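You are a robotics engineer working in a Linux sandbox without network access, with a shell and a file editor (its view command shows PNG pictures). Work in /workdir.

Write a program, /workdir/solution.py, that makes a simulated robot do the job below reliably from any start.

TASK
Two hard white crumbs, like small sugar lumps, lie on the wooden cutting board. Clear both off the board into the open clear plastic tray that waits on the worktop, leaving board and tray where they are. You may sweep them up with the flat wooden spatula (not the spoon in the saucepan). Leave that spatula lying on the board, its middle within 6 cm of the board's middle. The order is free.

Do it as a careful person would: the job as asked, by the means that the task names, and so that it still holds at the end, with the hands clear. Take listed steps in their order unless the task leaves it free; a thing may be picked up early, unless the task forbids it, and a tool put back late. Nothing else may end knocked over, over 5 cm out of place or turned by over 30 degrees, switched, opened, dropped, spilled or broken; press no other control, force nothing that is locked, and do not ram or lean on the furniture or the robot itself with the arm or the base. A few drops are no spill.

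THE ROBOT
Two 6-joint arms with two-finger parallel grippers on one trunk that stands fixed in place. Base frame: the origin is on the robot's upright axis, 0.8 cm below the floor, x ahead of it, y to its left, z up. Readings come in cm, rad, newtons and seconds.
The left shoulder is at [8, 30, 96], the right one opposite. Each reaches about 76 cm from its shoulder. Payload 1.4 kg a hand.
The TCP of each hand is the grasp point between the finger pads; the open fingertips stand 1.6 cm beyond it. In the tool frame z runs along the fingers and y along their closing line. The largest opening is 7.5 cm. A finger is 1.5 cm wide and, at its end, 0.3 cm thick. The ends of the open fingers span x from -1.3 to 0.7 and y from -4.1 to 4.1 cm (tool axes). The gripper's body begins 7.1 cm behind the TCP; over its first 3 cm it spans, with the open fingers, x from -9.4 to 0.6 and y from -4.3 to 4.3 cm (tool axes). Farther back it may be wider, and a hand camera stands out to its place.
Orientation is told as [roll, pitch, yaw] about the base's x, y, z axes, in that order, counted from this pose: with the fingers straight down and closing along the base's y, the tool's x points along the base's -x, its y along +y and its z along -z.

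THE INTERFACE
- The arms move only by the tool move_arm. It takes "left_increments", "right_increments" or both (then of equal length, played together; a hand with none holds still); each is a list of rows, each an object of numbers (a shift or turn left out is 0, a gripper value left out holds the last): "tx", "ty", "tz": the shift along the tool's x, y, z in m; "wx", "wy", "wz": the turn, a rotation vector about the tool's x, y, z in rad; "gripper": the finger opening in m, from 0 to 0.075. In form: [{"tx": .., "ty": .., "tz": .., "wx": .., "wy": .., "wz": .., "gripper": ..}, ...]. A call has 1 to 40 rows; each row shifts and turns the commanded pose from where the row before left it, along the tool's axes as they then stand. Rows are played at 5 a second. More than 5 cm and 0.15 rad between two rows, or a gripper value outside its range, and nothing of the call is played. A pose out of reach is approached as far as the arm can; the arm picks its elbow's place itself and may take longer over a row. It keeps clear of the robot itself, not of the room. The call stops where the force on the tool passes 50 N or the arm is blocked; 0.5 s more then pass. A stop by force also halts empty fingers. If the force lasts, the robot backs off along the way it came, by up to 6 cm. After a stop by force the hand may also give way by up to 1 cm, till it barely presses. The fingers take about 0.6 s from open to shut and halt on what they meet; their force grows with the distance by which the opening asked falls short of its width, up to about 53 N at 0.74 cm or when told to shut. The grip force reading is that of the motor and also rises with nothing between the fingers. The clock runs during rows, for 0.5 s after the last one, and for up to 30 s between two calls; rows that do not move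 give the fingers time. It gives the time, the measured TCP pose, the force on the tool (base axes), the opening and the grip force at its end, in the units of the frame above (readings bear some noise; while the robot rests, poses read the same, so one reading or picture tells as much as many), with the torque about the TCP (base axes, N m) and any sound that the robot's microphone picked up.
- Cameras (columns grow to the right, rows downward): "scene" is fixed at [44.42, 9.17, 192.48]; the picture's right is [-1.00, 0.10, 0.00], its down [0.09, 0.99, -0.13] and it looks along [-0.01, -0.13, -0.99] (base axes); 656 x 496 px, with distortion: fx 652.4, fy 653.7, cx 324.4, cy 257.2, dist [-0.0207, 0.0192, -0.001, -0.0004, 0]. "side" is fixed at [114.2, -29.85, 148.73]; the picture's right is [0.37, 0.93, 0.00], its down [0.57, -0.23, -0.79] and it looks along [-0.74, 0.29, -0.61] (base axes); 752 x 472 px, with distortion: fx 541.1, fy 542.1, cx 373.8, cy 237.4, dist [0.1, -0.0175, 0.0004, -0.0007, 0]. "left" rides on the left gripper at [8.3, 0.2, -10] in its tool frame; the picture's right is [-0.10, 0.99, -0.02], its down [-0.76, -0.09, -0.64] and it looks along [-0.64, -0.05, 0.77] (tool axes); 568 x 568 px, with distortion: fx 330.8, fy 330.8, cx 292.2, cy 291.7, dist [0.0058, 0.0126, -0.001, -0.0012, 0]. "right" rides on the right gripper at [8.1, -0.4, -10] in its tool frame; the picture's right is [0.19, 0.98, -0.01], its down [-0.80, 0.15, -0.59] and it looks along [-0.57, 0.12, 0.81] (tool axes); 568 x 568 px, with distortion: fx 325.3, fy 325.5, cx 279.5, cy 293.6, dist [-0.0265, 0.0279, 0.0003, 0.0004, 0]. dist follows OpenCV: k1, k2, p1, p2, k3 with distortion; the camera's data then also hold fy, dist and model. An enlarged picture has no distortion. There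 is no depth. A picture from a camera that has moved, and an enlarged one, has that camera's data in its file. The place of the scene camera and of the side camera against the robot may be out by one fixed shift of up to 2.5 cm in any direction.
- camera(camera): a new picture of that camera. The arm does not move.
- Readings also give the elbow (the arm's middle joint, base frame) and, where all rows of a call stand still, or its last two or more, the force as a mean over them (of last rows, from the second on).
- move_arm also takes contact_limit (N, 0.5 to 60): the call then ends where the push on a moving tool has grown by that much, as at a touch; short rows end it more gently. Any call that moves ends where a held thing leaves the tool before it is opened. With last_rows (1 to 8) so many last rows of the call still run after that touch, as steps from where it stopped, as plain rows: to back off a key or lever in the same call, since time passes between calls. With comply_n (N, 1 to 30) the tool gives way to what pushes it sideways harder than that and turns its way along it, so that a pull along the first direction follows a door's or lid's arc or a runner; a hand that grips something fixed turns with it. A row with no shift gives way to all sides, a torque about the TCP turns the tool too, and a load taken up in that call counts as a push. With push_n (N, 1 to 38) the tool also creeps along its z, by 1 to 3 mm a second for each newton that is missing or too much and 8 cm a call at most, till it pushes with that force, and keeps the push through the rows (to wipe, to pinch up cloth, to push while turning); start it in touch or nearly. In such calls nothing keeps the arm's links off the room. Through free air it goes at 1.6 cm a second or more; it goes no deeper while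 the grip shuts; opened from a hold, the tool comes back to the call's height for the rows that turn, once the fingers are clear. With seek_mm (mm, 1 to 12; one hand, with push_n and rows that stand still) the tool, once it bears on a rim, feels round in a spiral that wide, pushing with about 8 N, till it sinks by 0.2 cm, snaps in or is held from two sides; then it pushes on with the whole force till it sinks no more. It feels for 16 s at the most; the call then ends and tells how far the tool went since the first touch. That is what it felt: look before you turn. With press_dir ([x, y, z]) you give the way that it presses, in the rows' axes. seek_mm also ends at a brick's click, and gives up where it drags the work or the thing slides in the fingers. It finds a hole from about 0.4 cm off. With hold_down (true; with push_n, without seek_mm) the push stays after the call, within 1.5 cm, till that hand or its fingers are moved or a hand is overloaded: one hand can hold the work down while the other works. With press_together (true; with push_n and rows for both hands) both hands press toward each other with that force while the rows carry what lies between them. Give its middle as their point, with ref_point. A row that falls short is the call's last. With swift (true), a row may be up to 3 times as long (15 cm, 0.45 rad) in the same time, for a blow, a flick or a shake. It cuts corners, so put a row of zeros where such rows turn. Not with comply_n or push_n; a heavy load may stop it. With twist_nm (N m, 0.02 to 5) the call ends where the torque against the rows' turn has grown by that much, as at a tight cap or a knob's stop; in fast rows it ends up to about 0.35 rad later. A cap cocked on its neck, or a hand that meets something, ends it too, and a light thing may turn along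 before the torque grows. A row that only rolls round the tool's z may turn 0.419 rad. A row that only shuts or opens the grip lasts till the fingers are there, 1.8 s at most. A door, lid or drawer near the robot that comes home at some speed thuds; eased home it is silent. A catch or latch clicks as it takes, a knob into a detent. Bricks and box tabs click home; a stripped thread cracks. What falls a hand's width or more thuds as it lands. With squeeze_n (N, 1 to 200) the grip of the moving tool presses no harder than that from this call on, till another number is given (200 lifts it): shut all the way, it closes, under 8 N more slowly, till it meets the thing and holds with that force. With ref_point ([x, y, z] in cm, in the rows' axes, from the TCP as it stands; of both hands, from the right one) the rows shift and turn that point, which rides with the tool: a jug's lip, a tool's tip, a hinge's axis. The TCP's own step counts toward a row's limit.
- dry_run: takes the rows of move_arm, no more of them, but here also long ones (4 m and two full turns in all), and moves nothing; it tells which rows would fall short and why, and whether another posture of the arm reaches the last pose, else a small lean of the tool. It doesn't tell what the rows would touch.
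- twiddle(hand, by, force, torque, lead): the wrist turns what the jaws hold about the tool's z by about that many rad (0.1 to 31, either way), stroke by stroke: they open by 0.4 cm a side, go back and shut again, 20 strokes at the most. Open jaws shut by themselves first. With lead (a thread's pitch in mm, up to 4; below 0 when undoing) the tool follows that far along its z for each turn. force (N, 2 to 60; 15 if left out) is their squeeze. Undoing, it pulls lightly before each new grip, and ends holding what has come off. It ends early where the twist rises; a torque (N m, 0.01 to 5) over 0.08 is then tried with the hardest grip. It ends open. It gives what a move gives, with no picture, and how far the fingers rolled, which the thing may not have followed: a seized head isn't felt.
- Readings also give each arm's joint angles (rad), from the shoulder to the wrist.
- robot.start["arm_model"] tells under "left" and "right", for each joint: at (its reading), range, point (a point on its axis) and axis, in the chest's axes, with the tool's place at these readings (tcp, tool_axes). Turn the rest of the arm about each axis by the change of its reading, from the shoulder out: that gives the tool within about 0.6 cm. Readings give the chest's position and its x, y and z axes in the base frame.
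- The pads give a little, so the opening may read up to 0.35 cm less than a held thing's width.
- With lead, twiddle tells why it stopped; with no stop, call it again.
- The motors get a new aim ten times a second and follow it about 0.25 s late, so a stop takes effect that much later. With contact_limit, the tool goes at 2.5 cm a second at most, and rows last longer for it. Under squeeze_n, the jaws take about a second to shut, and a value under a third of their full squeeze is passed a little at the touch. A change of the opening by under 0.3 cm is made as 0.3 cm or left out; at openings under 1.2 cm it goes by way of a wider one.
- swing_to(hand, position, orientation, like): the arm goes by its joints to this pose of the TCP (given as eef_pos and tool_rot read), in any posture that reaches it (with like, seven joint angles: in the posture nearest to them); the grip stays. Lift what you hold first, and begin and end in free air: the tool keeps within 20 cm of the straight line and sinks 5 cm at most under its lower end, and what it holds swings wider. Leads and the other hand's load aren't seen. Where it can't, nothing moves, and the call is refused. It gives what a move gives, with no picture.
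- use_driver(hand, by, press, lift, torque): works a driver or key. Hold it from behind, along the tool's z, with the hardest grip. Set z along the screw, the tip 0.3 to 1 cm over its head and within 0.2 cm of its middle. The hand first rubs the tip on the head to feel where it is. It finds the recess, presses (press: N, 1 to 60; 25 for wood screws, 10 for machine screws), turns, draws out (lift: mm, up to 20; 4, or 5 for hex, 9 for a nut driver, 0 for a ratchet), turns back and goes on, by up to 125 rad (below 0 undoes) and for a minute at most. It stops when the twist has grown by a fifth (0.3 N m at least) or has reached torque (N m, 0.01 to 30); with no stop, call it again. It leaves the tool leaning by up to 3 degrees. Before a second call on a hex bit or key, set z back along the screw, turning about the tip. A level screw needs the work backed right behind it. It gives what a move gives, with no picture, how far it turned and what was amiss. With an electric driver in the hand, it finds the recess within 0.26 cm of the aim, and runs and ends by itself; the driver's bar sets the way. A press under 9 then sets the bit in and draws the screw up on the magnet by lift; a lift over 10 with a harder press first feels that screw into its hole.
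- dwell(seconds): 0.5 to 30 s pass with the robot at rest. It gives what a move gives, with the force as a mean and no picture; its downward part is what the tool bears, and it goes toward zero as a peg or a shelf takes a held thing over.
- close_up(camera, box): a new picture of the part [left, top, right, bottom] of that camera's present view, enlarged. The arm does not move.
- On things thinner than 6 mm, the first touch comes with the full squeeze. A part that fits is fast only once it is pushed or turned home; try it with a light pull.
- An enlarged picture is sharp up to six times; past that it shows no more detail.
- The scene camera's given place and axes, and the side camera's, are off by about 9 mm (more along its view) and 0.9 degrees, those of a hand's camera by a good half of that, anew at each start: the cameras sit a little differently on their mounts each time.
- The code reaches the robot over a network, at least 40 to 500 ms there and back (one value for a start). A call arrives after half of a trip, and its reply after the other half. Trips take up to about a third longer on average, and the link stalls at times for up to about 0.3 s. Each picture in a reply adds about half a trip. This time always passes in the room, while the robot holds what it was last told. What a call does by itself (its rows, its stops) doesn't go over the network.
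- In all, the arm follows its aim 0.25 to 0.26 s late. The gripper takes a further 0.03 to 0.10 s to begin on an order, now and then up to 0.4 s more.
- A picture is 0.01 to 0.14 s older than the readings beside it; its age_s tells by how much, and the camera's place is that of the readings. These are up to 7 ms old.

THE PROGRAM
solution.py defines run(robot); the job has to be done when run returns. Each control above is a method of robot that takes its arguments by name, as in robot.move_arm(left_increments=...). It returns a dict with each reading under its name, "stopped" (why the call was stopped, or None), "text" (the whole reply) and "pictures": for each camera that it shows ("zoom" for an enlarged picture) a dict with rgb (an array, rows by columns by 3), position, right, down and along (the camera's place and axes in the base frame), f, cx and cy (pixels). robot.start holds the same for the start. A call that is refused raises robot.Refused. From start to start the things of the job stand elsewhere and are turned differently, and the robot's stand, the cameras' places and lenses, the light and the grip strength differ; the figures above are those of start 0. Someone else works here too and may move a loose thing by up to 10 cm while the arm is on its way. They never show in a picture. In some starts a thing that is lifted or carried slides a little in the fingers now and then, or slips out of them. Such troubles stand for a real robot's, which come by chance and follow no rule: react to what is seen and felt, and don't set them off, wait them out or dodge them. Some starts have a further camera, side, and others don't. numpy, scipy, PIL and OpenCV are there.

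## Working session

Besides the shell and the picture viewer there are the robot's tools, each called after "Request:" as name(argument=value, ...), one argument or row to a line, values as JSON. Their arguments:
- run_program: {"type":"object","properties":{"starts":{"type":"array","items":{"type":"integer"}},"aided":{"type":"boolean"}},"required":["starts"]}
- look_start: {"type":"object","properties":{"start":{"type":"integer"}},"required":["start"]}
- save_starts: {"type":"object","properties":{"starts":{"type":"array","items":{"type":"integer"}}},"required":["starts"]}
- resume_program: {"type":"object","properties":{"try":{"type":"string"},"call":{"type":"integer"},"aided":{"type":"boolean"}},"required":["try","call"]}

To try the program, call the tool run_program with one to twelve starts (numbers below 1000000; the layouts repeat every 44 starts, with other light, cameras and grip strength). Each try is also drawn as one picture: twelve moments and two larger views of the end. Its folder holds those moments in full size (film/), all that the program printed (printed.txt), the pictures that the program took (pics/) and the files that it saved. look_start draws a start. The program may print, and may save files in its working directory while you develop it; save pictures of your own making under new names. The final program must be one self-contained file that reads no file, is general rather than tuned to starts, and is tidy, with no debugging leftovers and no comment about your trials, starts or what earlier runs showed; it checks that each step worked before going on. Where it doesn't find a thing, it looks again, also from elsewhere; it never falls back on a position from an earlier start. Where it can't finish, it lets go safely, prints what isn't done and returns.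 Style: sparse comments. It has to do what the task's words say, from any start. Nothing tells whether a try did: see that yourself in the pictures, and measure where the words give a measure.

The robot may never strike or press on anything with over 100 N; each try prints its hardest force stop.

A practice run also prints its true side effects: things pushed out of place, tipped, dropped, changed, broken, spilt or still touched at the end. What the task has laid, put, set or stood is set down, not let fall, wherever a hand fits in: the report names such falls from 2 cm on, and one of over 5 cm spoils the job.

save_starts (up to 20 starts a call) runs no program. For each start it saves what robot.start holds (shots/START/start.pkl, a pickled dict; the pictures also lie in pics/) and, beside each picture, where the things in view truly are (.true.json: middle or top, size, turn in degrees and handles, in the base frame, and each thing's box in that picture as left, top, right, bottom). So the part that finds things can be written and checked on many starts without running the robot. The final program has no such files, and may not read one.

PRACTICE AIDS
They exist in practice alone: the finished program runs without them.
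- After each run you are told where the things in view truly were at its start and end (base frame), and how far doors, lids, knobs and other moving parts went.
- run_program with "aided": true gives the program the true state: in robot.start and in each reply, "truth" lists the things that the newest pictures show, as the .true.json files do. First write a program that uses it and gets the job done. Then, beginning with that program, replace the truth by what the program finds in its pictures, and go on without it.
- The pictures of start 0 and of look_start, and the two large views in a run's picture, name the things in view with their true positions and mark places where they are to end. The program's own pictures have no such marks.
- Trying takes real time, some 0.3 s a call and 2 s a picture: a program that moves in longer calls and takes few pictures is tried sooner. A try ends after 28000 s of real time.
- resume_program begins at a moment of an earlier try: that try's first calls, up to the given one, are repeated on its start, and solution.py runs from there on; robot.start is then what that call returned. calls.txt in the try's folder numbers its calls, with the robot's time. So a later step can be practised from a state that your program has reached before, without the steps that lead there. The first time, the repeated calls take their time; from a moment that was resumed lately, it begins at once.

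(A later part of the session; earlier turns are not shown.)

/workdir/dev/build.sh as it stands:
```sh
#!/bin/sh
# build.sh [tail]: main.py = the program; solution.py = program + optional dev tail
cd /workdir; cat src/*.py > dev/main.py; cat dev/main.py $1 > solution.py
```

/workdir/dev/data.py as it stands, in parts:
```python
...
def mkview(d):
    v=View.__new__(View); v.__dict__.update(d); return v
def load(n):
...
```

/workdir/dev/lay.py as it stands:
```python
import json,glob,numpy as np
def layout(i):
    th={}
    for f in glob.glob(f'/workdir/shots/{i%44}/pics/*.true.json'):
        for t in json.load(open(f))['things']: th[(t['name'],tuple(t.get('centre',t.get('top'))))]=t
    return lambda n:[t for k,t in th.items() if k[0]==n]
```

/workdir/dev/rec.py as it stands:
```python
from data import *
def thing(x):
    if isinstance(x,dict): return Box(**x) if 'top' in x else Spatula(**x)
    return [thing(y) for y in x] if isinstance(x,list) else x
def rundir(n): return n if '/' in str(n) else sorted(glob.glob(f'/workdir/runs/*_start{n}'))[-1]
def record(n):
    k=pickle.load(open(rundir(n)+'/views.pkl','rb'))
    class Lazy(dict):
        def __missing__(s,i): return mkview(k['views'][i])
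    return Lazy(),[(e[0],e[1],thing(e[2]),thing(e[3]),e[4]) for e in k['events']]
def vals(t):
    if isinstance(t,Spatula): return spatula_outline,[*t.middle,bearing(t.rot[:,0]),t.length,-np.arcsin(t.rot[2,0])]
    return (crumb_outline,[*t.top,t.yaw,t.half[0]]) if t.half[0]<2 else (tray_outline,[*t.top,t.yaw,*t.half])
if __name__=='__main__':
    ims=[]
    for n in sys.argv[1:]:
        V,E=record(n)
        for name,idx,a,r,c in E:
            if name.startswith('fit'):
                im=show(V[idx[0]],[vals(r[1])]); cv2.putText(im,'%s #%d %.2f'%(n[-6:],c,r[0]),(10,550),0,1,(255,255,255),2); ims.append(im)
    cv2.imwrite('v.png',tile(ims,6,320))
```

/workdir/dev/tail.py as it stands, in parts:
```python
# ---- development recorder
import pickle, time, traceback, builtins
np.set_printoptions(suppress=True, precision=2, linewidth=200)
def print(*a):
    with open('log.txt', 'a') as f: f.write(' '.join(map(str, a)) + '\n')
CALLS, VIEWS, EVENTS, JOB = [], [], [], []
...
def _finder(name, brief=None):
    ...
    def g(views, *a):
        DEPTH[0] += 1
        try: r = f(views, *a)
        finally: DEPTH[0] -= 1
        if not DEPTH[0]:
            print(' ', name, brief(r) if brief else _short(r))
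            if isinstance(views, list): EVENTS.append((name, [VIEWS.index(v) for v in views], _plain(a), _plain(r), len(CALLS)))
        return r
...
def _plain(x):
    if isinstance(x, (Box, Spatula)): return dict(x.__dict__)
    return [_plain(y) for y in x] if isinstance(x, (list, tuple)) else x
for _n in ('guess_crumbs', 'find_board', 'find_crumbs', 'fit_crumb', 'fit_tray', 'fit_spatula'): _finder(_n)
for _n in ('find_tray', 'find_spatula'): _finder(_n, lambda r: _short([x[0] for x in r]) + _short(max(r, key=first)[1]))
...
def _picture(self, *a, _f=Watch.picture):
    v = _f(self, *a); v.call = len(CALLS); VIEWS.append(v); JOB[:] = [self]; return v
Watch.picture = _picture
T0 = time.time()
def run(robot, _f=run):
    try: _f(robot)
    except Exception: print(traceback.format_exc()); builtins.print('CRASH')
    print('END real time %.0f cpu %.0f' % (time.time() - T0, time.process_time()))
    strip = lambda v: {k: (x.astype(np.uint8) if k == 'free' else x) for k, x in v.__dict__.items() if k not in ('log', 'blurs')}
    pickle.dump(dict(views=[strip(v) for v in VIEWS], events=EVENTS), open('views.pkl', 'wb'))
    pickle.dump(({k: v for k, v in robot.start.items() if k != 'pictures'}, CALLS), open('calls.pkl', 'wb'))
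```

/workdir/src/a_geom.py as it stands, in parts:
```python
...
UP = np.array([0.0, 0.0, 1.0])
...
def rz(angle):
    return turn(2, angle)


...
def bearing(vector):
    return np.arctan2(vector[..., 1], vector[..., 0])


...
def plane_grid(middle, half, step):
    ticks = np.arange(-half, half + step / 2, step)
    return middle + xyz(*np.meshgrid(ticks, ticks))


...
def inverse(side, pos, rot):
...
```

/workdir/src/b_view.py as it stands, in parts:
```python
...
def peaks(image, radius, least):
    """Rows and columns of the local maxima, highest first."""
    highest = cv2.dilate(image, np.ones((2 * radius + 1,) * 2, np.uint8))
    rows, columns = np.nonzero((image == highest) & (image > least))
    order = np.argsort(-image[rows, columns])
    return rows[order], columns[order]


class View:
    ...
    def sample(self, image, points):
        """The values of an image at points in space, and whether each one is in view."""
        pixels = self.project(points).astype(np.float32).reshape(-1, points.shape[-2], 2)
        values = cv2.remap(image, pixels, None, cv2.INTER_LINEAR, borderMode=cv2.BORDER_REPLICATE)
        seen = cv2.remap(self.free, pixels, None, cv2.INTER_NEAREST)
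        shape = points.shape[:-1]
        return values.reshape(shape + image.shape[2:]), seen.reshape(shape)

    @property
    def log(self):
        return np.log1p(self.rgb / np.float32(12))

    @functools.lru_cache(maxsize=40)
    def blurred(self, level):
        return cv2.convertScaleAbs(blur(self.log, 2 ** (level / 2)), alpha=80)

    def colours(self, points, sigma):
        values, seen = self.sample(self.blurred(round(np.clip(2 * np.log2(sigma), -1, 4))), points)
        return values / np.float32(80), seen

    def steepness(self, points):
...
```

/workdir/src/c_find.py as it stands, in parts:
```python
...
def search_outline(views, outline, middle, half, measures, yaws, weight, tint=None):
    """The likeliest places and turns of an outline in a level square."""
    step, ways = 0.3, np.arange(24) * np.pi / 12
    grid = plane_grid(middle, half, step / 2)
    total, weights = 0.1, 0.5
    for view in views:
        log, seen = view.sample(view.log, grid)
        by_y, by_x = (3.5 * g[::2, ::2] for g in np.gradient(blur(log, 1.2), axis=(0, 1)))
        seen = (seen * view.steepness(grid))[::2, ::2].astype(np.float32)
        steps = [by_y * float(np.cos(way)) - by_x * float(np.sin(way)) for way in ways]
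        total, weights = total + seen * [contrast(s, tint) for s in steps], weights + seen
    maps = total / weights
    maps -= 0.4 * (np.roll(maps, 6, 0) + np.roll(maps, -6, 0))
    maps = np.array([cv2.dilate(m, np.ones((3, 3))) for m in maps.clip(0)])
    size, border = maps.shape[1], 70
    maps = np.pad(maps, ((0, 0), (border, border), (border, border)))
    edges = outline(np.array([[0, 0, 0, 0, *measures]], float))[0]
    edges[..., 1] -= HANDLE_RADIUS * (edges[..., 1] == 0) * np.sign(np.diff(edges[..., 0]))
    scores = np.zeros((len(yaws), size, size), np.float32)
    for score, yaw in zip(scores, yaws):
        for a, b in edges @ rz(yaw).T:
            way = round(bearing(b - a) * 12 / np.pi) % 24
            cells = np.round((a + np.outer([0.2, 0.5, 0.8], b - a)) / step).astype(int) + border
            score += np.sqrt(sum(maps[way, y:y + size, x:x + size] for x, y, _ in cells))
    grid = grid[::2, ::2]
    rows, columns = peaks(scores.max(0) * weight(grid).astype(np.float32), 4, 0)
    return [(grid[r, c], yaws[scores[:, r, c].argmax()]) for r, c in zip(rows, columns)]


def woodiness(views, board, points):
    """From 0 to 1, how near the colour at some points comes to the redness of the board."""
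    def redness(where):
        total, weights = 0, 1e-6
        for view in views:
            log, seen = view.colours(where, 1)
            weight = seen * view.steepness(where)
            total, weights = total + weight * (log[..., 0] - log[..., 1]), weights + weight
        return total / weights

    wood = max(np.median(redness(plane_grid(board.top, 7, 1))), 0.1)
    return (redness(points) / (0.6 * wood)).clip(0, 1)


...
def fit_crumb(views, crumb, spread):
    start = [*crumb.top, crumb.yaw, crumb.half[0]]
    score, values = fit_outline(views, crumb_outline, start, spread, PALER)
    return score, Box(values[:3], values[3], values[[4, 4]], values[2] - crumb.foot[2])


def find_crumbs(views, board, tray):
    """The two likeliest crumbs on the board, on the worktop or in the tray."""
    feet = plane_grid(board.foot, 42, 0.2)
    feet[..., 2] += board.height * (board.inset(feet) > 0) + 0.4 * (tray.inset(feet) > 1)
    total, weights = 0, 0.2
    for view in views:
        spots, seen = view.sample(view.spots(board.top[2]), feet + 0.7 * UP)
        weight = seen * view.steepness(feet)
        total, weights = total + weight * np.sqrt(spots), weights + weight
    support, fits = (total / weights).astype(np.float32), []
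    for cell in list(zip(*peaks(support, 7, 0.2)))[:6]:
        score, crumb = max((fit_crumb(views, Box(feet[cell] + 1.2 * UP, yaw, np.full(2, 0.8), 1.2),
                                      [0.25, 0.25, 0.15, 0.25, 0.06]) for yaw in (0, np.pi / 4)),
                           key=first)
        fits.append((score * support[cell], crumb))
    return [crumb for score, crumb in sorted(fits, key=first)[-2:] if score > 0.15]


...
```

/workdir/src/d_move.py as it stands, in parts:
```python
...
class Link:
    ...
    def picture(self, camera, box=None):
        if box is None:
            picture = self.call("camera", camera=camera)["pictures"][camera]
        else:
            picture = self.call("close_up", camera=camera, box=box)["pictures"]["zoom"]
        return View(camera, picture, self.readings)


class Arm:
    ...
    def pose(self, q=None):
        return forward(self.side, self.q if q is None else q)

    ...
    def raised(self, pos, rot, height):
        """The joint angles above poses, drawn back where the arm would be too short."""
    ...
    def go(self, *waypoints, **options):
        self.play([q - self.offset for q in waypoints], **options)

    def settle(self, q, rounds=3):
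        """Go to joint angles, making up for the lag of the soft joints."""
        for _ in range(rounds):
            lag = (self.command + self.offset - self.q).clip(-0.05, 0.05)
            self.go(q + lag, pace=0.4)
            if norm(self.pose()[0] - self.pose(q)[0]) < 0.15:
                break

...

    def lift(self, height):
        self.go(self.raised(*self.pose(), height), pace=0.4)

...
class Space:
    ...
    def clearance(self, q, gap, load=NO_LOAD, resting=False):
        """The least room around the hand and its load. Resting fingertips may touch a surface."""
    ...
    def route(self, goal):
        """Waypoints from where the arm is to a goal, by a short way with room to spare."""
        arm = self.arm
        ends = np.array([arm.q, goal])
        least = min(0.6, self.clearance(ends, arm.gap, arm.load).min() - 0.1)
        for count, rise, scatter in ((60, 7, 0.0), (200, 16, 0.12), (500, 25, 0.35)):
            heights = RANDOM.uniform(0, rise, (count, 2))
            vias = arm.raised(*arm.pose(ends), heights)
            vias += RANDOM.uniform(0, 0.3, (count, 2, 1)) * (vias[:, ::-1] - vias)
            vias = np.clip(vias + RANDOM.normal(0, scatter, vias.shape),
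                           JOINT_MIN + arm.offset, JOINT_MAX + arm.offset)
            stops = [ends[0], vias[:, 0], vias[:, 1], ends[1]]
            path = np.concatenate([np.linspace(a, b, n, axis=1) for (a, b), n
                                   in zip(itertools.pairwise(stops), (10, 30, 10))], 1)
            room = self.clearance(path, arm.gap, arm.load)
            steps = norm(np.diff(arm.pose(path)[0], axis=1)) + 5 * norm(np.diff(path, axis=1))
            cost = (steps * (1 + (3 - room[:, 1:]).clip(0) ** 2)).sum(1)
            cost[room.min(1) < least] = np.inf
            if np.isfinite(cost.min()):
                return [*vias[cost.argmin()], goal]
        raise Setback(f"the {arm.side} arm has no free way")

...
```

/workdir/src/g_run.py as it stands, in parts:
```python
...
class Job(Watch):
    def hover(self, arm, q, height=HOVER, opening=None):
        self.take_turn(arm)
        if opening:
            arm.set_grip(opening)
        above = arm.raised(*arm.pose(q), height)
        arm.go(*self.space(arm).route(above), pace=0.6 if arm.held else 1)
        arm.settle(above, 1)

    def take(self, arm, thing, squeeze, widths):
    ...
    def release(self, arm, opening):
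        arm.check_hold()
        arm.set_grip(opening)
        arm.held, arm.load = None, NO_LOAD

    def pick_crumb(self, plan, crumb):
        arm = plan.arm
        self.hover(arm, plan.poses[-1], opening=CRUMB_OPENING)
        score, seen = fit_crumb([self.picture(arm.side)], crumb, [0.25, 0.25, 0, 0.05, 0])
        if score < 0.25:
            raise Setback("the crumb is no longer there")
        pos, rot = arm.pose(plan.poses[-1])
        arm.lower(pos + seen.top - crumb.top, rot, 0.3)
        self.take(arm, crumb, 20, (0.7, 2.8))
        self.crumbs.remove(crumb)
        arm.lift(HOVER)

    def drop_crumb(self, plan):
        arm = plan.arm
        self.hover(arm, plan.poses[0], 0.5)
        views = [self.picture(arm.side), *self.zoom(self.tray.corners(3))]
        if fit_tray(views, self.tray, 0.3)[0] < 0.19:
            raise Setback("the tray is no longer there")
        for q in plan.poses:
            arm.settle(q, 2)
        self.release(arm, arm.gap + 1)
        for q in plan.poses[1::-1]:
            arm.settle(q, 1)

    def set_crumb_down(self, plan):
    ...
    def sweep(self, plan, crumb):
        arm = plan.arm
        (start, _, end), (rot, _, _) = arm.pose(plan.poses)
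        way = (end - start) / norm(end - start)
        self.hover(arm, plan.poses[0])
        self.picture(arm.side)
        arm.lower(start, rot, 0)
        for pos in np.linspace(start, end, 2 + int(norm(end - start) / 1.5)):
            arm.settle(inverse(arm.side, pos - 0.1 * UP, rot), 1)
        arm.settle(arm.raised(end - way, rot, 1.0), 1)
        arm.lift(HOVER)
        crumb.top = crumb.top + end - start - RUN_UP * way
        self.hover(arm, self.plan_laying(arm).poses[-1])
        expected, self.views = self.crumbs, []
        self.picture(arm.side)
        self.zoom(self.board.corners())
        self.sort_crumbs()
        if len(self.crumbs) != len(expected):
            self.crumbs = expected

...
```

```bash
cd /workdir && cat > dev/ed.py <<'E'
def sub(f,a,b):
    f='/workdir/'+f; s=open(f).read(); assert s.count(a)>=1,(f,a); open(f,'w').write(s.replace(a,b))
def cut(f,a,z,b):
    """replace from the start of a up to (not including) z"""
    f='/workdir/'+f; s=open(f).read(); i=s.index(a); j=s.index(z,i+1) if z else len(s); open(f,'w').write(s[:i]+b+s[j:])
E
cd dev; python - <<'E'
from ed import *
sub('src/b_view.py','maxsize=40','maxsize=72')
f='src/c_find.py'
sub(f,'steps = [by_y * float(np.cos(way)) - by_x * float(np.sin(way)) for way in ways]','steps = (by_y * float(np.cos(way)) - by_x * float(np.sin(way)) for way in ways)')
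cut(f,'    scores = np.zeros((len(yaws), size, size)','def woodiness','''    best, best_yaw = np.zeros((2, size, size), np.float32)
    for yaw in yaws:
        score = 0
        for a, b in edges @ rz(yaw).T:
            way = round(bearing(b - a) * 12 / np.pi) % 24
            cells = np.round((a + np.outer([0.2, 0.5, 0.8], b - a)) / step).astype(int) + border
            score += np.sqrt(sum(maps[way, y:y + size, x:x + size] for x, y, _ in cells))
        best, best_yaw = np.maximum(best, score), np.where(score > best, yaw, best_yaw)
    grid = grid[::2, ::2]
    cells = peaks((best * weight(grid)).astype(np.float32), 4, 0)
    return list(zip(grid[cells], best_yaw[cells]))


''')
f='src/d_move.py'
sub(f,'''            room = self.clearance(path, arm.gap, arm.load)
''','''            room = np.array([self.clearance(q, arm.gap, arm.load) for q in path])
''')
cut(f,'    def settle(self, q','    def lift(self','''    def nudge(self, pos, rot):
        """A short move that makes up for the soft joints; gives how far the hand stays above it."""
        lag = (self.pose(self.command + self.offset)[0] - self.pose()[0]).clip(-1.6, 1.6)
        self.go(self.raised(pos + lag * [0.7, 0.7, 1], rot, 0), pace=0.4)
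        return self.pose()[0][2] - pos[2]

    def lower(self, pos, rot, depth=0.0):
        """Come down to `depth` under a pose in shrinking steps, unless a surface stops the hand."""
        stalls = 0
        while stalls < 3 and (height := self.pose()[0][2] - pos[2]) > 0.25 - depth:
            step = max(height / 2, 0.5)
            stalled = self.nudge(pos + (height - step) * UP, rot) > step - 0.15
            stalls += stalled * (1 if height > 0.3 else 3)

''')
f='src/g_run.py'
sub(f,'''        arm.settle(above, 1)
''','')
sub(f,'pace=0.6 if arm.held else 1)','pace=0.6 if arm.held else 1, wait=2)')
sub(f,'''        score, seen = fit_crumb([self.picture(arm.side)], crumb, [0.25, 0.25, 0, 0.05, 0])
''','''        score, seen = refind_crumb([self.picture(arm.side)], crumb)
''')
sub(f,'''        for q in plan.poses:
            arm.settle(q, 2)
        self.release(arm, arm.gap + 1)
        for q in plan.poses[1::-1]:
            arm.settle(q, 1)
''','''        arm.lower(*arm.pose(plan.poses[-1]))
        self.release(arm, arm.gap + 1)
        arm.go(*plan.poses[1::-1], pace=0.4)
''')
sub(f,'self.hover(arm, plan.poses[0], 0.5)','self.hover(arm, plan.poses[0], 1.5)')
sub(f,'''            arm.settle(inverse(arm.side, pos - 0.1 * UP, rot), 1)
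        arm.settle(arm.raised(end - way, rot, 1.0), 1)
''','''            arm.nudge(pos - 0.1 * UP, rot)
        arm.nudge(end - way + UP, rot)
''')
sub(f,'arm.lower(pos + seen.top - crumb.top, rot, 0.3)','arm.lower(pos + seen.top - crumb.top, rot, 0.5)')
sub('src/c_find.py','def find_crumbs(views','''def refind_crumb(views, crumb):
    starts = plane_grid(crumb.top, 1.6, 0.8).reshape(-1, 3)
    return max((fit_crumb(views, replace(crumb, top=top), [0.25, 0.25, 0, 0.05, 0])
                for top in starts), key=first)


def find_crumbs(views''')
f='dev/tail.py'
sub(f,"'fit_crumb', 'fit_tray'","'refind_crumb', 'fit_tray'")
sub(f,"[VIEWS.index(v) for v in views], _plain(a)","[(v.number, v.pos, v.rot) for v in views], _plain(a)")
sub(f,"    v = _f(self, *a); v.call = len(CALLS); VIEWS.append(v); JOB[:] = [self]; return v",
"""    v = _f(self, *a); v.call = len(CALLS); v.number = len(VIEWS); VIEWS.append(0)
    os.makedirs('views', exist_ok=True); pickle.dump(dict(v.__dict__), open('views/%d.pkl' % v.number, 'wb')); return v""")
sub(f,'import pickle, time','import os, resource, pickle, time')
cut(f,"    print('END real","    pickle.dump(({k","""    print('END real time %.0f cpu %.0f rss %d calls %d views %d' % (time.time() - T0, time.process_time(), resource.getrusage(0).ru_maxrss // 1024, len(CALLS), len(VIEWS)))
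    pickle.dump(EVENTS, open('events.pkl', 'wb'))
""")
cut('dev/rec.py','def record','def vals','''def view(n,i):
    if not isinstance(i,tuple): return mkview(pickle.load(open(rundir(n)+'/views/%d.pkl'%i,'rb')))
    v=view(n,i[0]); v.pos,v.rot=i[1:]; return v
def record(n):
    class Lazy(dict):
        def __getitem__(s,i): return view(n,i)
    return Lazy(),[(e[0],e[1],thing(e[2]),thing(e[3]),e[4]) for e in pickle.load(open(rundir(n)+'/events.pkl','rb'))]
''')
sub('dev/rec.py',"name.startswith('fit')","name.startswith(('fit','refind'))")
E
cd ..; sh dev/build.sh dev/tail.py; grep -n "settle(" src/*.py; python -c "import solution"; (for i in $(seq 1 400); do echo $(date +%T) $(cat /sys/fs/cgroup/memory.current 2>/dev/null | awk '{print int($1/1e6)}') $(ps -eo rss,cmd | grep -i python | grep -v grep | awk '{printf "%d ", $1/1000}'); sleep 5; done > /tmp/mem.log 2>&1 &) ; echo ok
```

```text
ok
```

Request:
run_program(
  starts=[220,221,222,223,224,225],
)

```text
start 220: the program ran to its end; ended at 37 s after 17 calls; force stops 0; side effects: none; picture: runs/013_start220/film.png
truly, at the start (base frame, cm): sugar cube middle [65.3, -4.0, 90.5], turned -83.0 degrees; food box middle [68.6, 8.7, 90.8], turned -154.0 degrees; sugar cube middle [55.7, -5.2, 90.5], turned -83.0 degrees; wooden spatula middle [38.4, -6.4, 88.4], turned 104.0 degrees; board top [61.7, -15.2, 90.0], turned -83.0 degrees; small burner crown middle [50.9, 31.9, 89.4], turned -88.0 degrees; small burner cap middle [50.9, 31.9, 90.2], turned -88.0 degrees; front right ring knob middle [51.0, 18.1, 89.6], turned to 0.0 degrees (shut 0.0, open 160.0); front left ring knob middle [56.7, 18.3, 89.6], turned to 0.0 degrees (shut 0.0, open 160.0); cloth drawer middle [54.8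, -19.3, 74.8], slid to -0.0 (shut 0.0, open 36.7); utensil drawer middle [53.8, 16.7, 74.9], slid to 0.0 (shut 0.0, open 36.7); wooden spoon middle [49.9, 50.2, 100.6], turned 53.0 degrees; narrow pan support middle [62.1, 33.3, 90.1], turned -88.0 degrees; black saucepan middle [51.1, 48.1, 99.1], turned -84.0 degrees; large burner crown middle [50.3, 56.6, 89.4], turned -88.0 degrees; large burner cap middle [50.3, 56.6, 90.3], turned 43.0 degrees
truly, at the end (base frame, cm): sugar cube middle [65.3, -4.0, 90.5], turned -83.0 degrees; food box middle [68.6, 8.7, 90.8], turned -154.0 degrees; sugar cube middle [55.7, -5.2, 90.5], turned -83.0 degrees; wooden spatula middle [38.4, -6.4, 88.4], turned 104.0 degrees; board top [61.7, -15.2, 90.0], turned -83.0 degrees; wooden board middle [61.7, -15.2, 88.9], turned -83.0 degrees; front right ring knob middle [51.0, 18.1, 89.6], turned to 0.0 degrees (shut 0.0, open 160.0); front left ring knob middle [56.7, 18.3, 89.6], turned to 0.0 degrees (shut 0.0, open 160.0); wooden spoon middle [49.9, 50.2, 100.6], turned 53.0 degrees; small burner cap middle [50.9, 31.9, 90.2], turned -88.0 degrees; small burner crown middle [50.9, 31.9, 89.4], turned -88.0 degrees; back left ring knob middle [62.2, 18.5, 89.6], turned to 0.0 degrees (shut 0.0, open 160.0); black saucepan middle [51.1, 48.1, 99.1], turned -84.0 degrees; cloth drawer middle [54.8, -19.3, 74.8], slid to -0.0 (shut 0.0, open 36.7); back right ring knob middle [67.6, 18.6, 89.6], turned to 0.0 degrees (shut 0.0, open 160.0); utensil drawer middle [53.8, 16.7, 74.9], slid to 0.0 (shut 0.0, open 36.7)
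truly, parts that move: front right ring knob turns from 0 (shut) to 160 (open) degrees: 0 at the start, 0 to 0 on the way, 0 at the end; front left ring knob turns from 0 (shut) to 160 (open) degrees: 0 at the start, 0 to 0 on the way, 0 at the end; cloth drawer slides from 0 (shut) to 367 (open) mm: -0 at the start, -0 to -0 on the way, -0 at the end; utensil drawer slides from 0 (shut) to 367 (open) mm: 0 at the start, 0 to 0 on the way, 0 at the end; spice drawer slides from 0 (shut) to 367 (open) mm: 0 at the start, 0 to 0 on the way, 0 at the end; back left ring knob turns from 0 (shut) to 160 (open) degrees: 0 at the start, 0 to 0 on the way, 0 at the end; back right ring knob turns from 0 (shut) to 160 (open) degrees: 0 at the start, 0 to 0 on the way, 0 at the end
CRASH

start 221: the program ran to its end; ended at 34 s after 17 calls; force stops 0; side effects: none; picture: runs/013_start221/film.png
truly, at the start (base frame, cm): sugar cube middle [62.6, -3.7, 89.0], turned -81.0 degrees; food box middle [57.8, 12.5, 89.1], turned -101.0 degrees; sugar cube middle [53.2, -5.2, 89.0], turned -81.0 degrees; wooden spatula middle [39.7, -2.3, 86.9], turned -79.0 degrees; board top [59.5, -14.8, 88.5], turned -81.0 degrees; small burner cap middle [47.2, 37.6, 88.7], turned -84.0 degrees; small burner crown middle [47.2, 37.6, 87.9], turned -84.0 degrees; front right ring knob middle [48.3, 24.1, 88.1], turned to 0.0 degrees (shut 0.0, open 160.0); front left ring knob middle [53.9, 24.7, 88.1], turned to 0.0 degrees (shut 0.0, open 160.0); wooden board middle [59.5, -14.8, 87.4], turned -81.0 degrees; utensil drawer middle [51.2, 22.9, 73.6], slid to 0.0 (shut 0.0, open 36.1); cloth drawer middle [54.7, -12.3, 73.5], slid to 0.0 (shut 0.0, open 36.1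); back left ring knob middle [59.3, 25.3, 88.1], turned to 0.0 degrees (shut 0.0, open 160.0); narrow pan support middle [58.1, 39.8, 88.6], turned -84.0 degrees; wooden spoon middle [45.0, 55.5, 99.0], turned 57.0 degrees; black saucepan middle [46.3, 53.5, 97.4], turned -80.0 degrees
truly, at the end (base frame, cm): sugar cube middle [62.6, -3.7, 89.0], turned -81.0 degrees; food box middle [57.8, 12.5, 89.1], turned -101.0 degrees; sugar cube middle [53.2, -5.2, 89.0], turned -81.0 degrees; wooden spatula middle [39.7, -2.3, 86.9], turned -79.0 degrees; board top [59.5, -14.8, 88.5], turned -81.0 degrees; wooden board middle [59.5, -14.8, 87.4], turned -81.0 degrees; small burner cap middle [47.2, 37.6, 88.7], turned -84.0 degrees; small burner crown middle [47.2, 37.6, 87.9], turned -84.0 degrees; front right ring knob middle [48.3, 24.1, 88.1], turned to 0.0 degrees (shut 0.0, open 160.0); wooden spoon middle [45.0, 55.5, 99.0], turned 57.0 degrees; cloth drawer middle [54.7, -12.3, 73.5], slid to 0.0 (shut 0.0, open 36.1); garlic bulb middle [76.4, -17.4, 88.8], turned 3.0 degrees; front left ring knob middle [53.9, 24.7, 88.1], turned to 0.0 degrees (shut 0.0, open 160.0); black saucepan middle [46.3, 53.5, 97.4], turned -80.0 degrees; narrow pan support middle [58.1, 39.8, 88.6], turned -84.0 degrees; back left ring knob middle [59.3, 25.3, 88.1], turned to 0.0 degrees (shut 0.0, open 160.0)
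truly, parts that move: front right ring knob turns from 0 (shut) to 160 (open) degrees: 0 at the start, 0 to 0 on the way, 0 at the end; front left ring knob turns from 0 (shut) to 160 (open) degrees: 0 at the start, 0 to 0 on the way, 0 at the end; utensil drawer slides from 0 (shut) to 361 (open) mm: 0 at the start, 0 to 0 on the way, 0 at the end; cloth drawer slides from 0 (shut) to 361 (open) mm: 0 at the start, 0 to 0 on the way, 0 at the end; back left ring knob turns from 0 (shut) to 160 (open) degrees: 0 at the start, 0 to 0 on the way, 0 at the end; spice drawer slides from 0 (shut) to 361 (open) mm: 0 at the start, 0 to 0 on the way, 0 at the end
CRASH

start 222: the program ran to its end; ended at 41 s after 17 calls; force stops 0; side effects: none; picture: runs/013_start222/film.png
truly, at the start (base frame, cm): sugar cube middle [80.8, 19.0, 95.7], turned -101.0 degrees; food box middle [72.3, 38.9, 96.1], turned 27.0 degrees; sugar cube middle [70.7, 20.9, 95.7], turned -101.0 degrees; wooden spatula middle [46.9, 6.2, 93.5], turned -82.0 degrees; board top [73.6, 8.9, 95.2], turned -101.0 degrees; front right ring knob middle [47.8, 47.7, 94.7], turned to 0.0 degrees (shut 0.0, open 160.0); small burner cap middle [46.6, 62.3, 95.4], turned -84.0 degrees; small burner crown middle [46.6, 62.3, 94.5], turned -84.0 degrees; front left ring knob middle [53.8, 48.3, 94.7], turned to 0.0 degrees (shut 0.0, open 160.0); utensil drawer middle [50.8, 46.4, 79.1], slid to 0.0 (shut 0.0, open 39.1); back left ring knob middle [59.6, 48.9, 94.7], turned to 0.0 degrees (shut 0.0, open 160.0); narrow pan support middle [58.4, 64.6, 95.3], turned -84.0 degrees; wooden spoon middle [44.2, 81.6, 106.5], turned 57.0 degrees; cloth drawer middle [54.6, 8.3,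 79.0], slid to 0.0 (shut 0.0, open 39.1); back right ring knob middle [65.3, 49.5, 94.7], turned to 0.0 degrees (shut 0.0, open 160.0); black saucepan middle [45.6, 79.5, 104.9], turned -80.0 degrees
truly, at the end (base frame, cm): sugar cube middle [80.8, 19.0, 95.7], turned -101.0 degrees; food box middle [72.3, 38.9, 96.1], turned 27.0 degrees; sugar cube middle [70.7, 20.9, 95.7], turned -101.0 degrees; wooden spatula middle [46.9, 6.2, 93.5], turned -82.0 degrees; board top [73.6, 8.9, 95.2], turned -101.0 degrees; front right ring knob middle [47.8, 47.7, 94.7], turned to 0.0 degrees (shut 0.0, open 160.0); front left ring knob middle [53.8, 48.3, 94.7], turned to 0.0 degrees (shut 0.0, open 160.0); back left ring knob middle [59.6, 48.9, 94.7], turned to 0.0 degrees (shut 0.0, open 160.0); wooden board middle [73.6, 8.9, 94.0], turned -101.0 degrees; back right ring knob middle [65.3, 49.5, 94.7], turned to 0.0 degrees (shut 0.0, open 160.0); small burner cap middle [46.6, 62.3, 95.4], turned -84.0 degrees; small burner crown middle [46.6, 62.3, 94.5], turned -84.0 degrees; narrow pan support middle [58.4, 64.6, 95.3], turned -84.0 degrees
truly, parts that move: front right ring knob turns from 0 (shut) to 160 (open) degrees: 0 at the start, 0 to 0 on the way, 0 at the end; front left ring knob turns from 0 (shut) to 160 (open) degrees: 0 at the start, 0 to 0 on the way, 0 at the end; utensil drawer slides from 0 (shut) to 391 (open) mm: 0 at the start, 0 to 0 on the way, 0 at the end; back left ring knob turns from 0 (shut) to 160 (open) degrees: 0 at the start, 0 to 0 on the way, 0 at the end; cloth drawer slides from 0 (shut) to 391 (open) mm: 0 at the start, 0 to 0 on the way, 0 at the end; back right ring knob turns from 0 (shut) to 160 (open) degrees: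 0 at the start, 0 to 0 on the way, 0 at the end; lighter button slides from 0 (shut) to 4 (open) mm: -0 at the start, -0 to -0 on the way, -0 at the end
CRASH

start 223: the program ran to its end; ended at 39 s after 17 calls; force stops 0; side effects: none; picture: runs/013_start223/film.png
truly, at the start (base frame, cm): sugar cube middle [17.3, 89.2, 96.4], turned -1.0 degrees; food box middle [-2.1, 76.5, 96.5], turned 95.0 degrees; sugar cube middle [17.1, 78.8, 96.4], turned -1.0 degrees; wooden spatula middle [30.9, 54.9, 94.0], turned -21.0 degrees; board top [28.6, 83.7, 95.7], turned -1.0 degrees; cloth drawer middle [25.3, 67.8, 79.4], slid to 0.0 (shut 0.0, open 39.6)
truly, at the end (base frame, cm): sugar cube middle [17.3, 89.2, 96.4], turned -1.0 degrees; food box middle [-2.1, 76.5, 96.5], turned 95.0 degrees; sugar cube middle [17.1, 78.8, 96.4], turned -1.0 degrees; wooden spatula middle [30.9, 54.9, 94.0], turned -21.0 degrees; board top [28.6, 83.7, 95.7], turned -1.0 degrees; wooden board middle [28.6, 83.7, 94.6], turned -1.0 degrees; front right ring knob middle [-15.2, 65.5, 95.3], turned to 0.0 degrees (shut 0.0, open 160.0); front left ring knob middle [-15.1, 71.6, 95.3], turned to 0.0 degrees (shut 0.0, open 160.0); back left ring knob middle [-15.0, 77.6, 95.3], turned to 0.0 degrees (shut 0.0, open 160.0); back right ring knob middle [-14.9, 83.3, 95.3], turned to 0.0 degrees (shut 0.0, open 160.0); garlic bulb middle [28.3, 101.0, 96.1], turned 60.0 degrees
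truly, parts that move: cloth drawer slides from 0 (shut) to 396 (open) mm: 0 at the start, 0 to 0 on the way, 0 at the end; front right ring knob turns from 0 (shut) to 160 (open) degrees: 0 at the start, 0 to 0 on the way, 0 at the end; front left ring knob turns from 0 (shut) to 160 (open) degrees: 0 at the start, 0 to 0 on the way, 0 at the end; back left ring knob turns from 0 (shut) to 160 (open) degrees: 0 at the start, 0 to 0 on the way, 0 at the end; back right ring knob turns from 0 (shut) to 160 (open) degrees: 0 at the start, 0 to 0 on the way, 0 at the end
CRASH

start 224: the program ran to its end; ended at 40 s after 17 calls; force stops 0; side effects: none; picture: runs/013_start224/film.png
truly, at the start (base frame, cm): sugar cube middle [71.2, -18.5, 89.6], turned -107.0 degrees; food box middle [65.2, 1.4, 89.7], turned -29.0 degrees; sugar cube middle [62.1, -15.7, 89.6], turned -107.0 degrees; wooden spatula middle [37.6, -13.4, 87.4], turned -94.0 degrees; board top [63.7, -27.2, 89.0], turned -107.0 degrees; small burner cap middle [49.9, 26.0, 89.2], turned -93.0 degrees; small burner crown middle [49.9, 26.0, 88.4], turned -93.0 degrees; wooden spoon middle [50.3, 44.0, 99.5], turned 49.0 degrees; black saucepan middle [51.3, 41.8, 98.0], turned -89.0 degrees; front right ring knob middle [49.0, 12.4, 88.6], turned to 0.0 degrees (shut 0.0, open 160.0); front left ring knob middle [54.7, 12.1, 88.6], turned to 0.0 degrees (shut 0.0, open 160.0); narrow pan support middle [61.0, 26.5, 89.1], turned -93.0 degrees; back left ring knob middle [60.1, 11.9, 88.6], turned to 0.0 degrees (shut 0.0, open 160.0); cutlery drawer middle [53.1, 44.3, 74.0], slid to 0.0 (shut 0.0, open 36.3); wide pan support middle [62.1, 49.8, 89.1], turned -93.0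 degrees; utensil drawer middle [51.7, 10.7, 74.0], slid to 0.0 (shut 0.0, open 36.3)
truly, at the end (base frame, cm): sugar cube middle [71.2, -18.5, 89.6], turned -107.0 degrees; food box middle [65.2, 1.4, 89.7], turned -29.0 degrees; sugar cube middle [62.1, -15.7, 89.6], turned -107.0 degrees; wooden spatula middle [37.6, -13.4, 87.4], turned -94.0 degrees; board top [63.7, -27.2, 89.0], turned -107.0 degrees; wooden board middle [63.7, -27.2, 87.9], turned -107.0 degrees; cloth drawer middle [50.0, -24.7, 74.0], slid to 0.0 (shut 0.0, open 36.3); wooden spoon middle [50.3, 44.0, 99.5], turned 49.0 degrees; small burner cap middle [49.9, 26.0, 89.2], turned -93.0 degrees; front right ring knob middle [49.0, 12.4, 88.6], turned to 0.0 degrees (shut 0.0, open 160.0); front left ring knob middle [54.7, 12.1, 88.6], turned to 0.0 degrees (shut 0.0, open 160.0); black saucepan middle [51.3, 41.8, 98.0], turned -89.0 degrees; small burner crown middle [49.9, 26.0, 88.4], turned -93.0 degrees; back left ring knob middle [60.1, 11.9, 88.6], turned to 0.0 degrees (shut 0.0, open 160.0); back right ring knob middle [65.3, 11.6, 88.6], turned to 0.0 degrees (shut 0.0, open 160.0); garlic bulb middle [83.9, -31.6, 89.3], turned -50.0 degrees
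truly, parts that move: front right ring knob turns from 0 (shut) to 160 (open) degrees: 0 at the start, 0 to 0 on the way, 0 at the end; front left ring knob turns from 0 (shut) to 160 (open) degrees: 0 at the start, 0 to 0 on the way, 0 at the end; back left ring knob turns from 0 (shut) to 160 (open) degrees: 0 at the start, 0 to 0 on the way, 0 at the end; cutlery drawer slides from 0 (shut) to 363 (open) mm: 0 at the start, 0 to 0 on the way, 0 at the end; utensil drawer slides from 0 (shut) to 363 (open) mm: 0 at the start, 0 to 0 on the way, 0 at the end; cloth drawer slides from 0 (shut) to 363 (open) mm: 0 at the start, 0 to 0 on the way, 0 at the end; back right ring knob turns from 0 (shut) to 160 (open) degrees: 0 at the start, 0 to 0 on the way, 0 at the end
CRASH

start 225: the program ran to its end; ended at 36 s after 17 calls; force stops 0; side effects: none; picture: runs/013_start225/film.png
truly, at the start (base frame, cm): sugar cube middle [77.4, -14.8, 98.5], turned -106.0 degrees; food box middle [62.2, 2.6, 98.7], turned 6.0 degrees; sugar cube middle [67.2, -11.9, 98.5], turned -106.0 degrees; wooden spatula middle [39.1, -13.5, 96.1], turned -73.0 degrees; board top [69.1, -24.6, 97.8], turned -106.0 degrees; small burner cap middle [51.9, 33.7, 98.1], turned -90.0 degrees; small burner crown middle [51.9, 33.7, 97.2], turned -90.0 degrees; front right ring knob middle [51.7, 18.6, 97.4], turned to 0.0 degrees (shut 0.0, open 160.0); front left ring knob middle [57.9, 18.6, 97.4], turned to 0.0 degrees (shut 0.0, open 160.0); wooden spoon middle [51.4, 53.8, 109.6], turned 52.0 degrees; narrow pan support middle [64.3, 34.9, 98.0], turned -90.0 degrees; utensil drawer middle [54.7, 16.9, 81.2], slid to 0.0 (shut 0.0, open 40.4); back left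 ring knob middle [64.0, 18.6, 97.4], turned to 0.0 degrees (shut 0.0, open 160.0); black saucepan middle [52.7, 51.5, 107.9], turned -86.0 degrees; large burner crown middle [52.0, 60.8, 97.2], turned -90.0 degrees; cutlery drawer middle [54.6, 54.3, 81.2], slid to 0.0 (shut 0.0, open 40.4)
truly, at the end (base frame, cm): sugar cube middle [77.4, -14.8, 98.5], turned -106.0 degrees; food box middle [62.2, 2.6, 98.7], turned 6.0 degrees; sugar cube middle [67.2, -11.9, 98.5], turned -106.0 degrees; wooden spatula middle [39.1, -13.5, 96.1], turned -73.0 degrees; board top [69.1, -24.6, 97.8], turned -106.0 degrees; wooden board middle [69.1, -24.6, 96.7], turned -106.0 degrees; cloth drawer middle [54.6, -22.6, 81.2], slid to 0.0 (shut 0.0, open 40.4); small burner cap middle [51.9, 33.7, 98.1], turned -90.0 degrees; small burner crown middle [51.9, 33.7, 97.2], turned -90.0 degrees; front right ring knob middle [51.7, 18.6, 97.4], turned to 0.0 degrees (shut 0.0, open 160.0); wooden spoon middle [51.4, 53.8, 109.6], turned 52.0 degrees; front left ring knob middle [57.9, 18.6, 97.4], turned to 0.0 degrees (shut 0.0, open 160.0); black saucepan middle [52.7, 51.5, 107.9], turned -86.0 degrees; onion middle [86.3, -38.4, 99.8], turned -41.0 degrees; narrow pan support middle [64.3, 34.9, 98.0], turned -90.0 degrees; garlic bulb middle [91.2, -24.5, 98.2], turned 25.0 degrees
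truly, parts that move: front right ring knob turns from 0 (shut) to 160 (open) degrees: 0 at the start, 0 to 0 on the way, 0 at the end; front left ring knob turns from 0 (shut) to 160 (open) degrees: 0 at the start, 0 to 0 on the way, 0 at the end; utensil drawer slides from 0 (shut) to 404 (open) mm: 0 at the start, 0 to 0 on the way, 0 at the end; back left ring knob turns from 0 (shut) to 160 (open) degrees: 0 at the start, 0 to 0 on the way, 0 at the end; cutlery drawer slides from 0 (shut) to 404 (open) mm: 0 at the start, 0 to 0 on the way, 0 at the end; cloth drawer slides from 0 (shut) to 404 (open) mm: 0 at the start, 0 to 0 on the way, 0 at the end; back right ring knob turns from 0 (shut) to 160 (open) degrees: 0 at the start, 0 to 0 on the way, 0 at the end
CRASH
```

```bash
cd /workdir; tail -8 runs/013_start220/log.txt | cut -c1-220; cat dev/mock.py; tail -12 /tmp/mem.log
```

```text
  File "solution.py", line 417, in add
    matched = self.match(view, 2.5 if known > 2 else 9, 0.3)
  File "solution.py", line 359, in match
    fit = cv2.matchTemplate(window, self.grain[patch], cv2.TM_CCOEFF_NORMED)
cv2.error: OpenCV(4.12.0) /io/opencv/modules/imgproc/src/templmatch.cpp:1168: error: (-215:Assertion failed) (depth == CV_8U || depth == CV_32F) && type == _templ.type() && _img.dims() <= 2 in function 'matchTemplate'


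END real time 38 cpu 5 rss 191 calls 17 views 5
from vis import *
from lay import layout
import copy,json,glob,os,runpy
class Mock:
    class Refused(Exception): pass
    def __init__(s,n):
        s.start=pickle.load(open(f'/workdir/shots/{n}/start.pkl','rb'))
        th={}
        for f in glob.glob(f'/workdir/shots/{n}/pics/*.true.json'):
            for t in json.load(open(f))['things']: th[(t['name'],tuple(t.get('centre',t.get('top'))))]=t
        s.start['truth']=list(th.values()); s.r=dict(s.start); s.calls=0
    def move_arm(s,left_increments=None,right_increments=None,**k):
        r=s.r=dict(s.r); s.calls+=1
        for side,rows in (('left',left_increments),('right',right_increments)):
            if not rows: continue
            assert len(rows)<=40
            p=np.array(r[side+'_eef_pos']);R=rot_of(r[side+'_tool_rot'])
            for w in rows:
                t=np.array([w.get(a,0) for a in('tx','ty','tz')]);v=np.array([w.get(a,0) for a in('wx','wy','wz')])
                assert np.linalg.norm(t)<=.05 and np.linalg.norm(v)<=.15
                p=p+100*R@t;R=R@Rot.from_rotvec(v).as_matrix(); q,sl,m=ik(side,p,R)
                if sl<0 or m<0: print('UNREACHABLE call',s.calls,side,p.round(1),sl,m)
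                if 'gripper' in w: r[side+'_finger_gap']=w['gripper']*100
            g=1 if side=='right' else -1
            r[side+'_eef_pos']=list(p); r[side+'_tool_rot']=list(Rot.from_matrix(R@DOWN).as_euler('xyz'))
            r[side+'_joint angles']=[g*q[0],q[1],0,q[2],q[3],g*q[4]+np.pi/2,g*q[5]]
        return r
    def camera(s,camera): return dict(pictures={camera:s.start['pictures'][camera]},truth=s.start['truth'])
    def close_up(s,camera,box): return dict(pictures={'zoom':s.start['pictures'][camera]},truth=s.start['truth'])
if __name__=='__main__':
    os.makedirs('/tmp/m',exist_ok=True); os.chdir('/tmp/m')
    for n in sys.argv[1:]:
        m=Mock(int(n)); runpy.run_path('/workdir/solution.py')['run'](m); print(n,'ok',m.calls)
17:36:25 17 16 4 3 146 16 4 3 167
17:36:30 17 16 16
17:36:35 17
17:36:40 17
17:36:45 17
17:36:50 17
17:36:55 17
17:37:00 17
17:37:05 17
17:37:10 17
17:37:15 17
17:37:20 17
```

```bash
cd /workdir; head -22 /tmp/mem.log | tail -19; cd dev; python - <<'E'
from ed import *
sub('src/b_view.py',"seen.reshape(shape)\n","seen.reshape(shape).astype(np.float32)\n")
E
cd ..; sh dev/build.sh dev/tail.py; rm -rf runs/013_*/views
```

```text
17:34:34 17
17:34:39 17
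17:34:44 17
17:34:49 17
17:34:54 17
17:34:59 17
17:35:04 17 16 4 3 23
17:35:09 17 14 4 3 92 14 4 3 92 14 4 3 92 14 4 3 92
17:35:14 17 16 4 3 97 15 4 3 96 14 4 3 92 14 4 3 92
17:35:19 17 16 4 3 99 16 4 3 100 16 4 3 99 16 4 3 97
17:35:24 17 16 4 3 100 16 4 3 133 16 4 3 99 16 4 3 99
17:35:29 17 16 4 3 105 16 4 3 137 16 4 3 104 16 4 3 135
17:35:35 17 16 4 3 108 16 4 3 159 16 4 3 108 16 4 3 108
17:35:40 17 16 4 3 147 16 4 3 161 16 4 3 134 16 4 3 158
17:35:45 17 16 4 3 147 16 16 4 3 160 16 4 3 161
17:35:50 17 16 16 16 16
17:35:55 17 14 4 3 92 14 4 3 92
17:36:00 17 16 4 3 98 15 4 3 96
17:36:05 17 16 4 3 100 16 4 3 100
```

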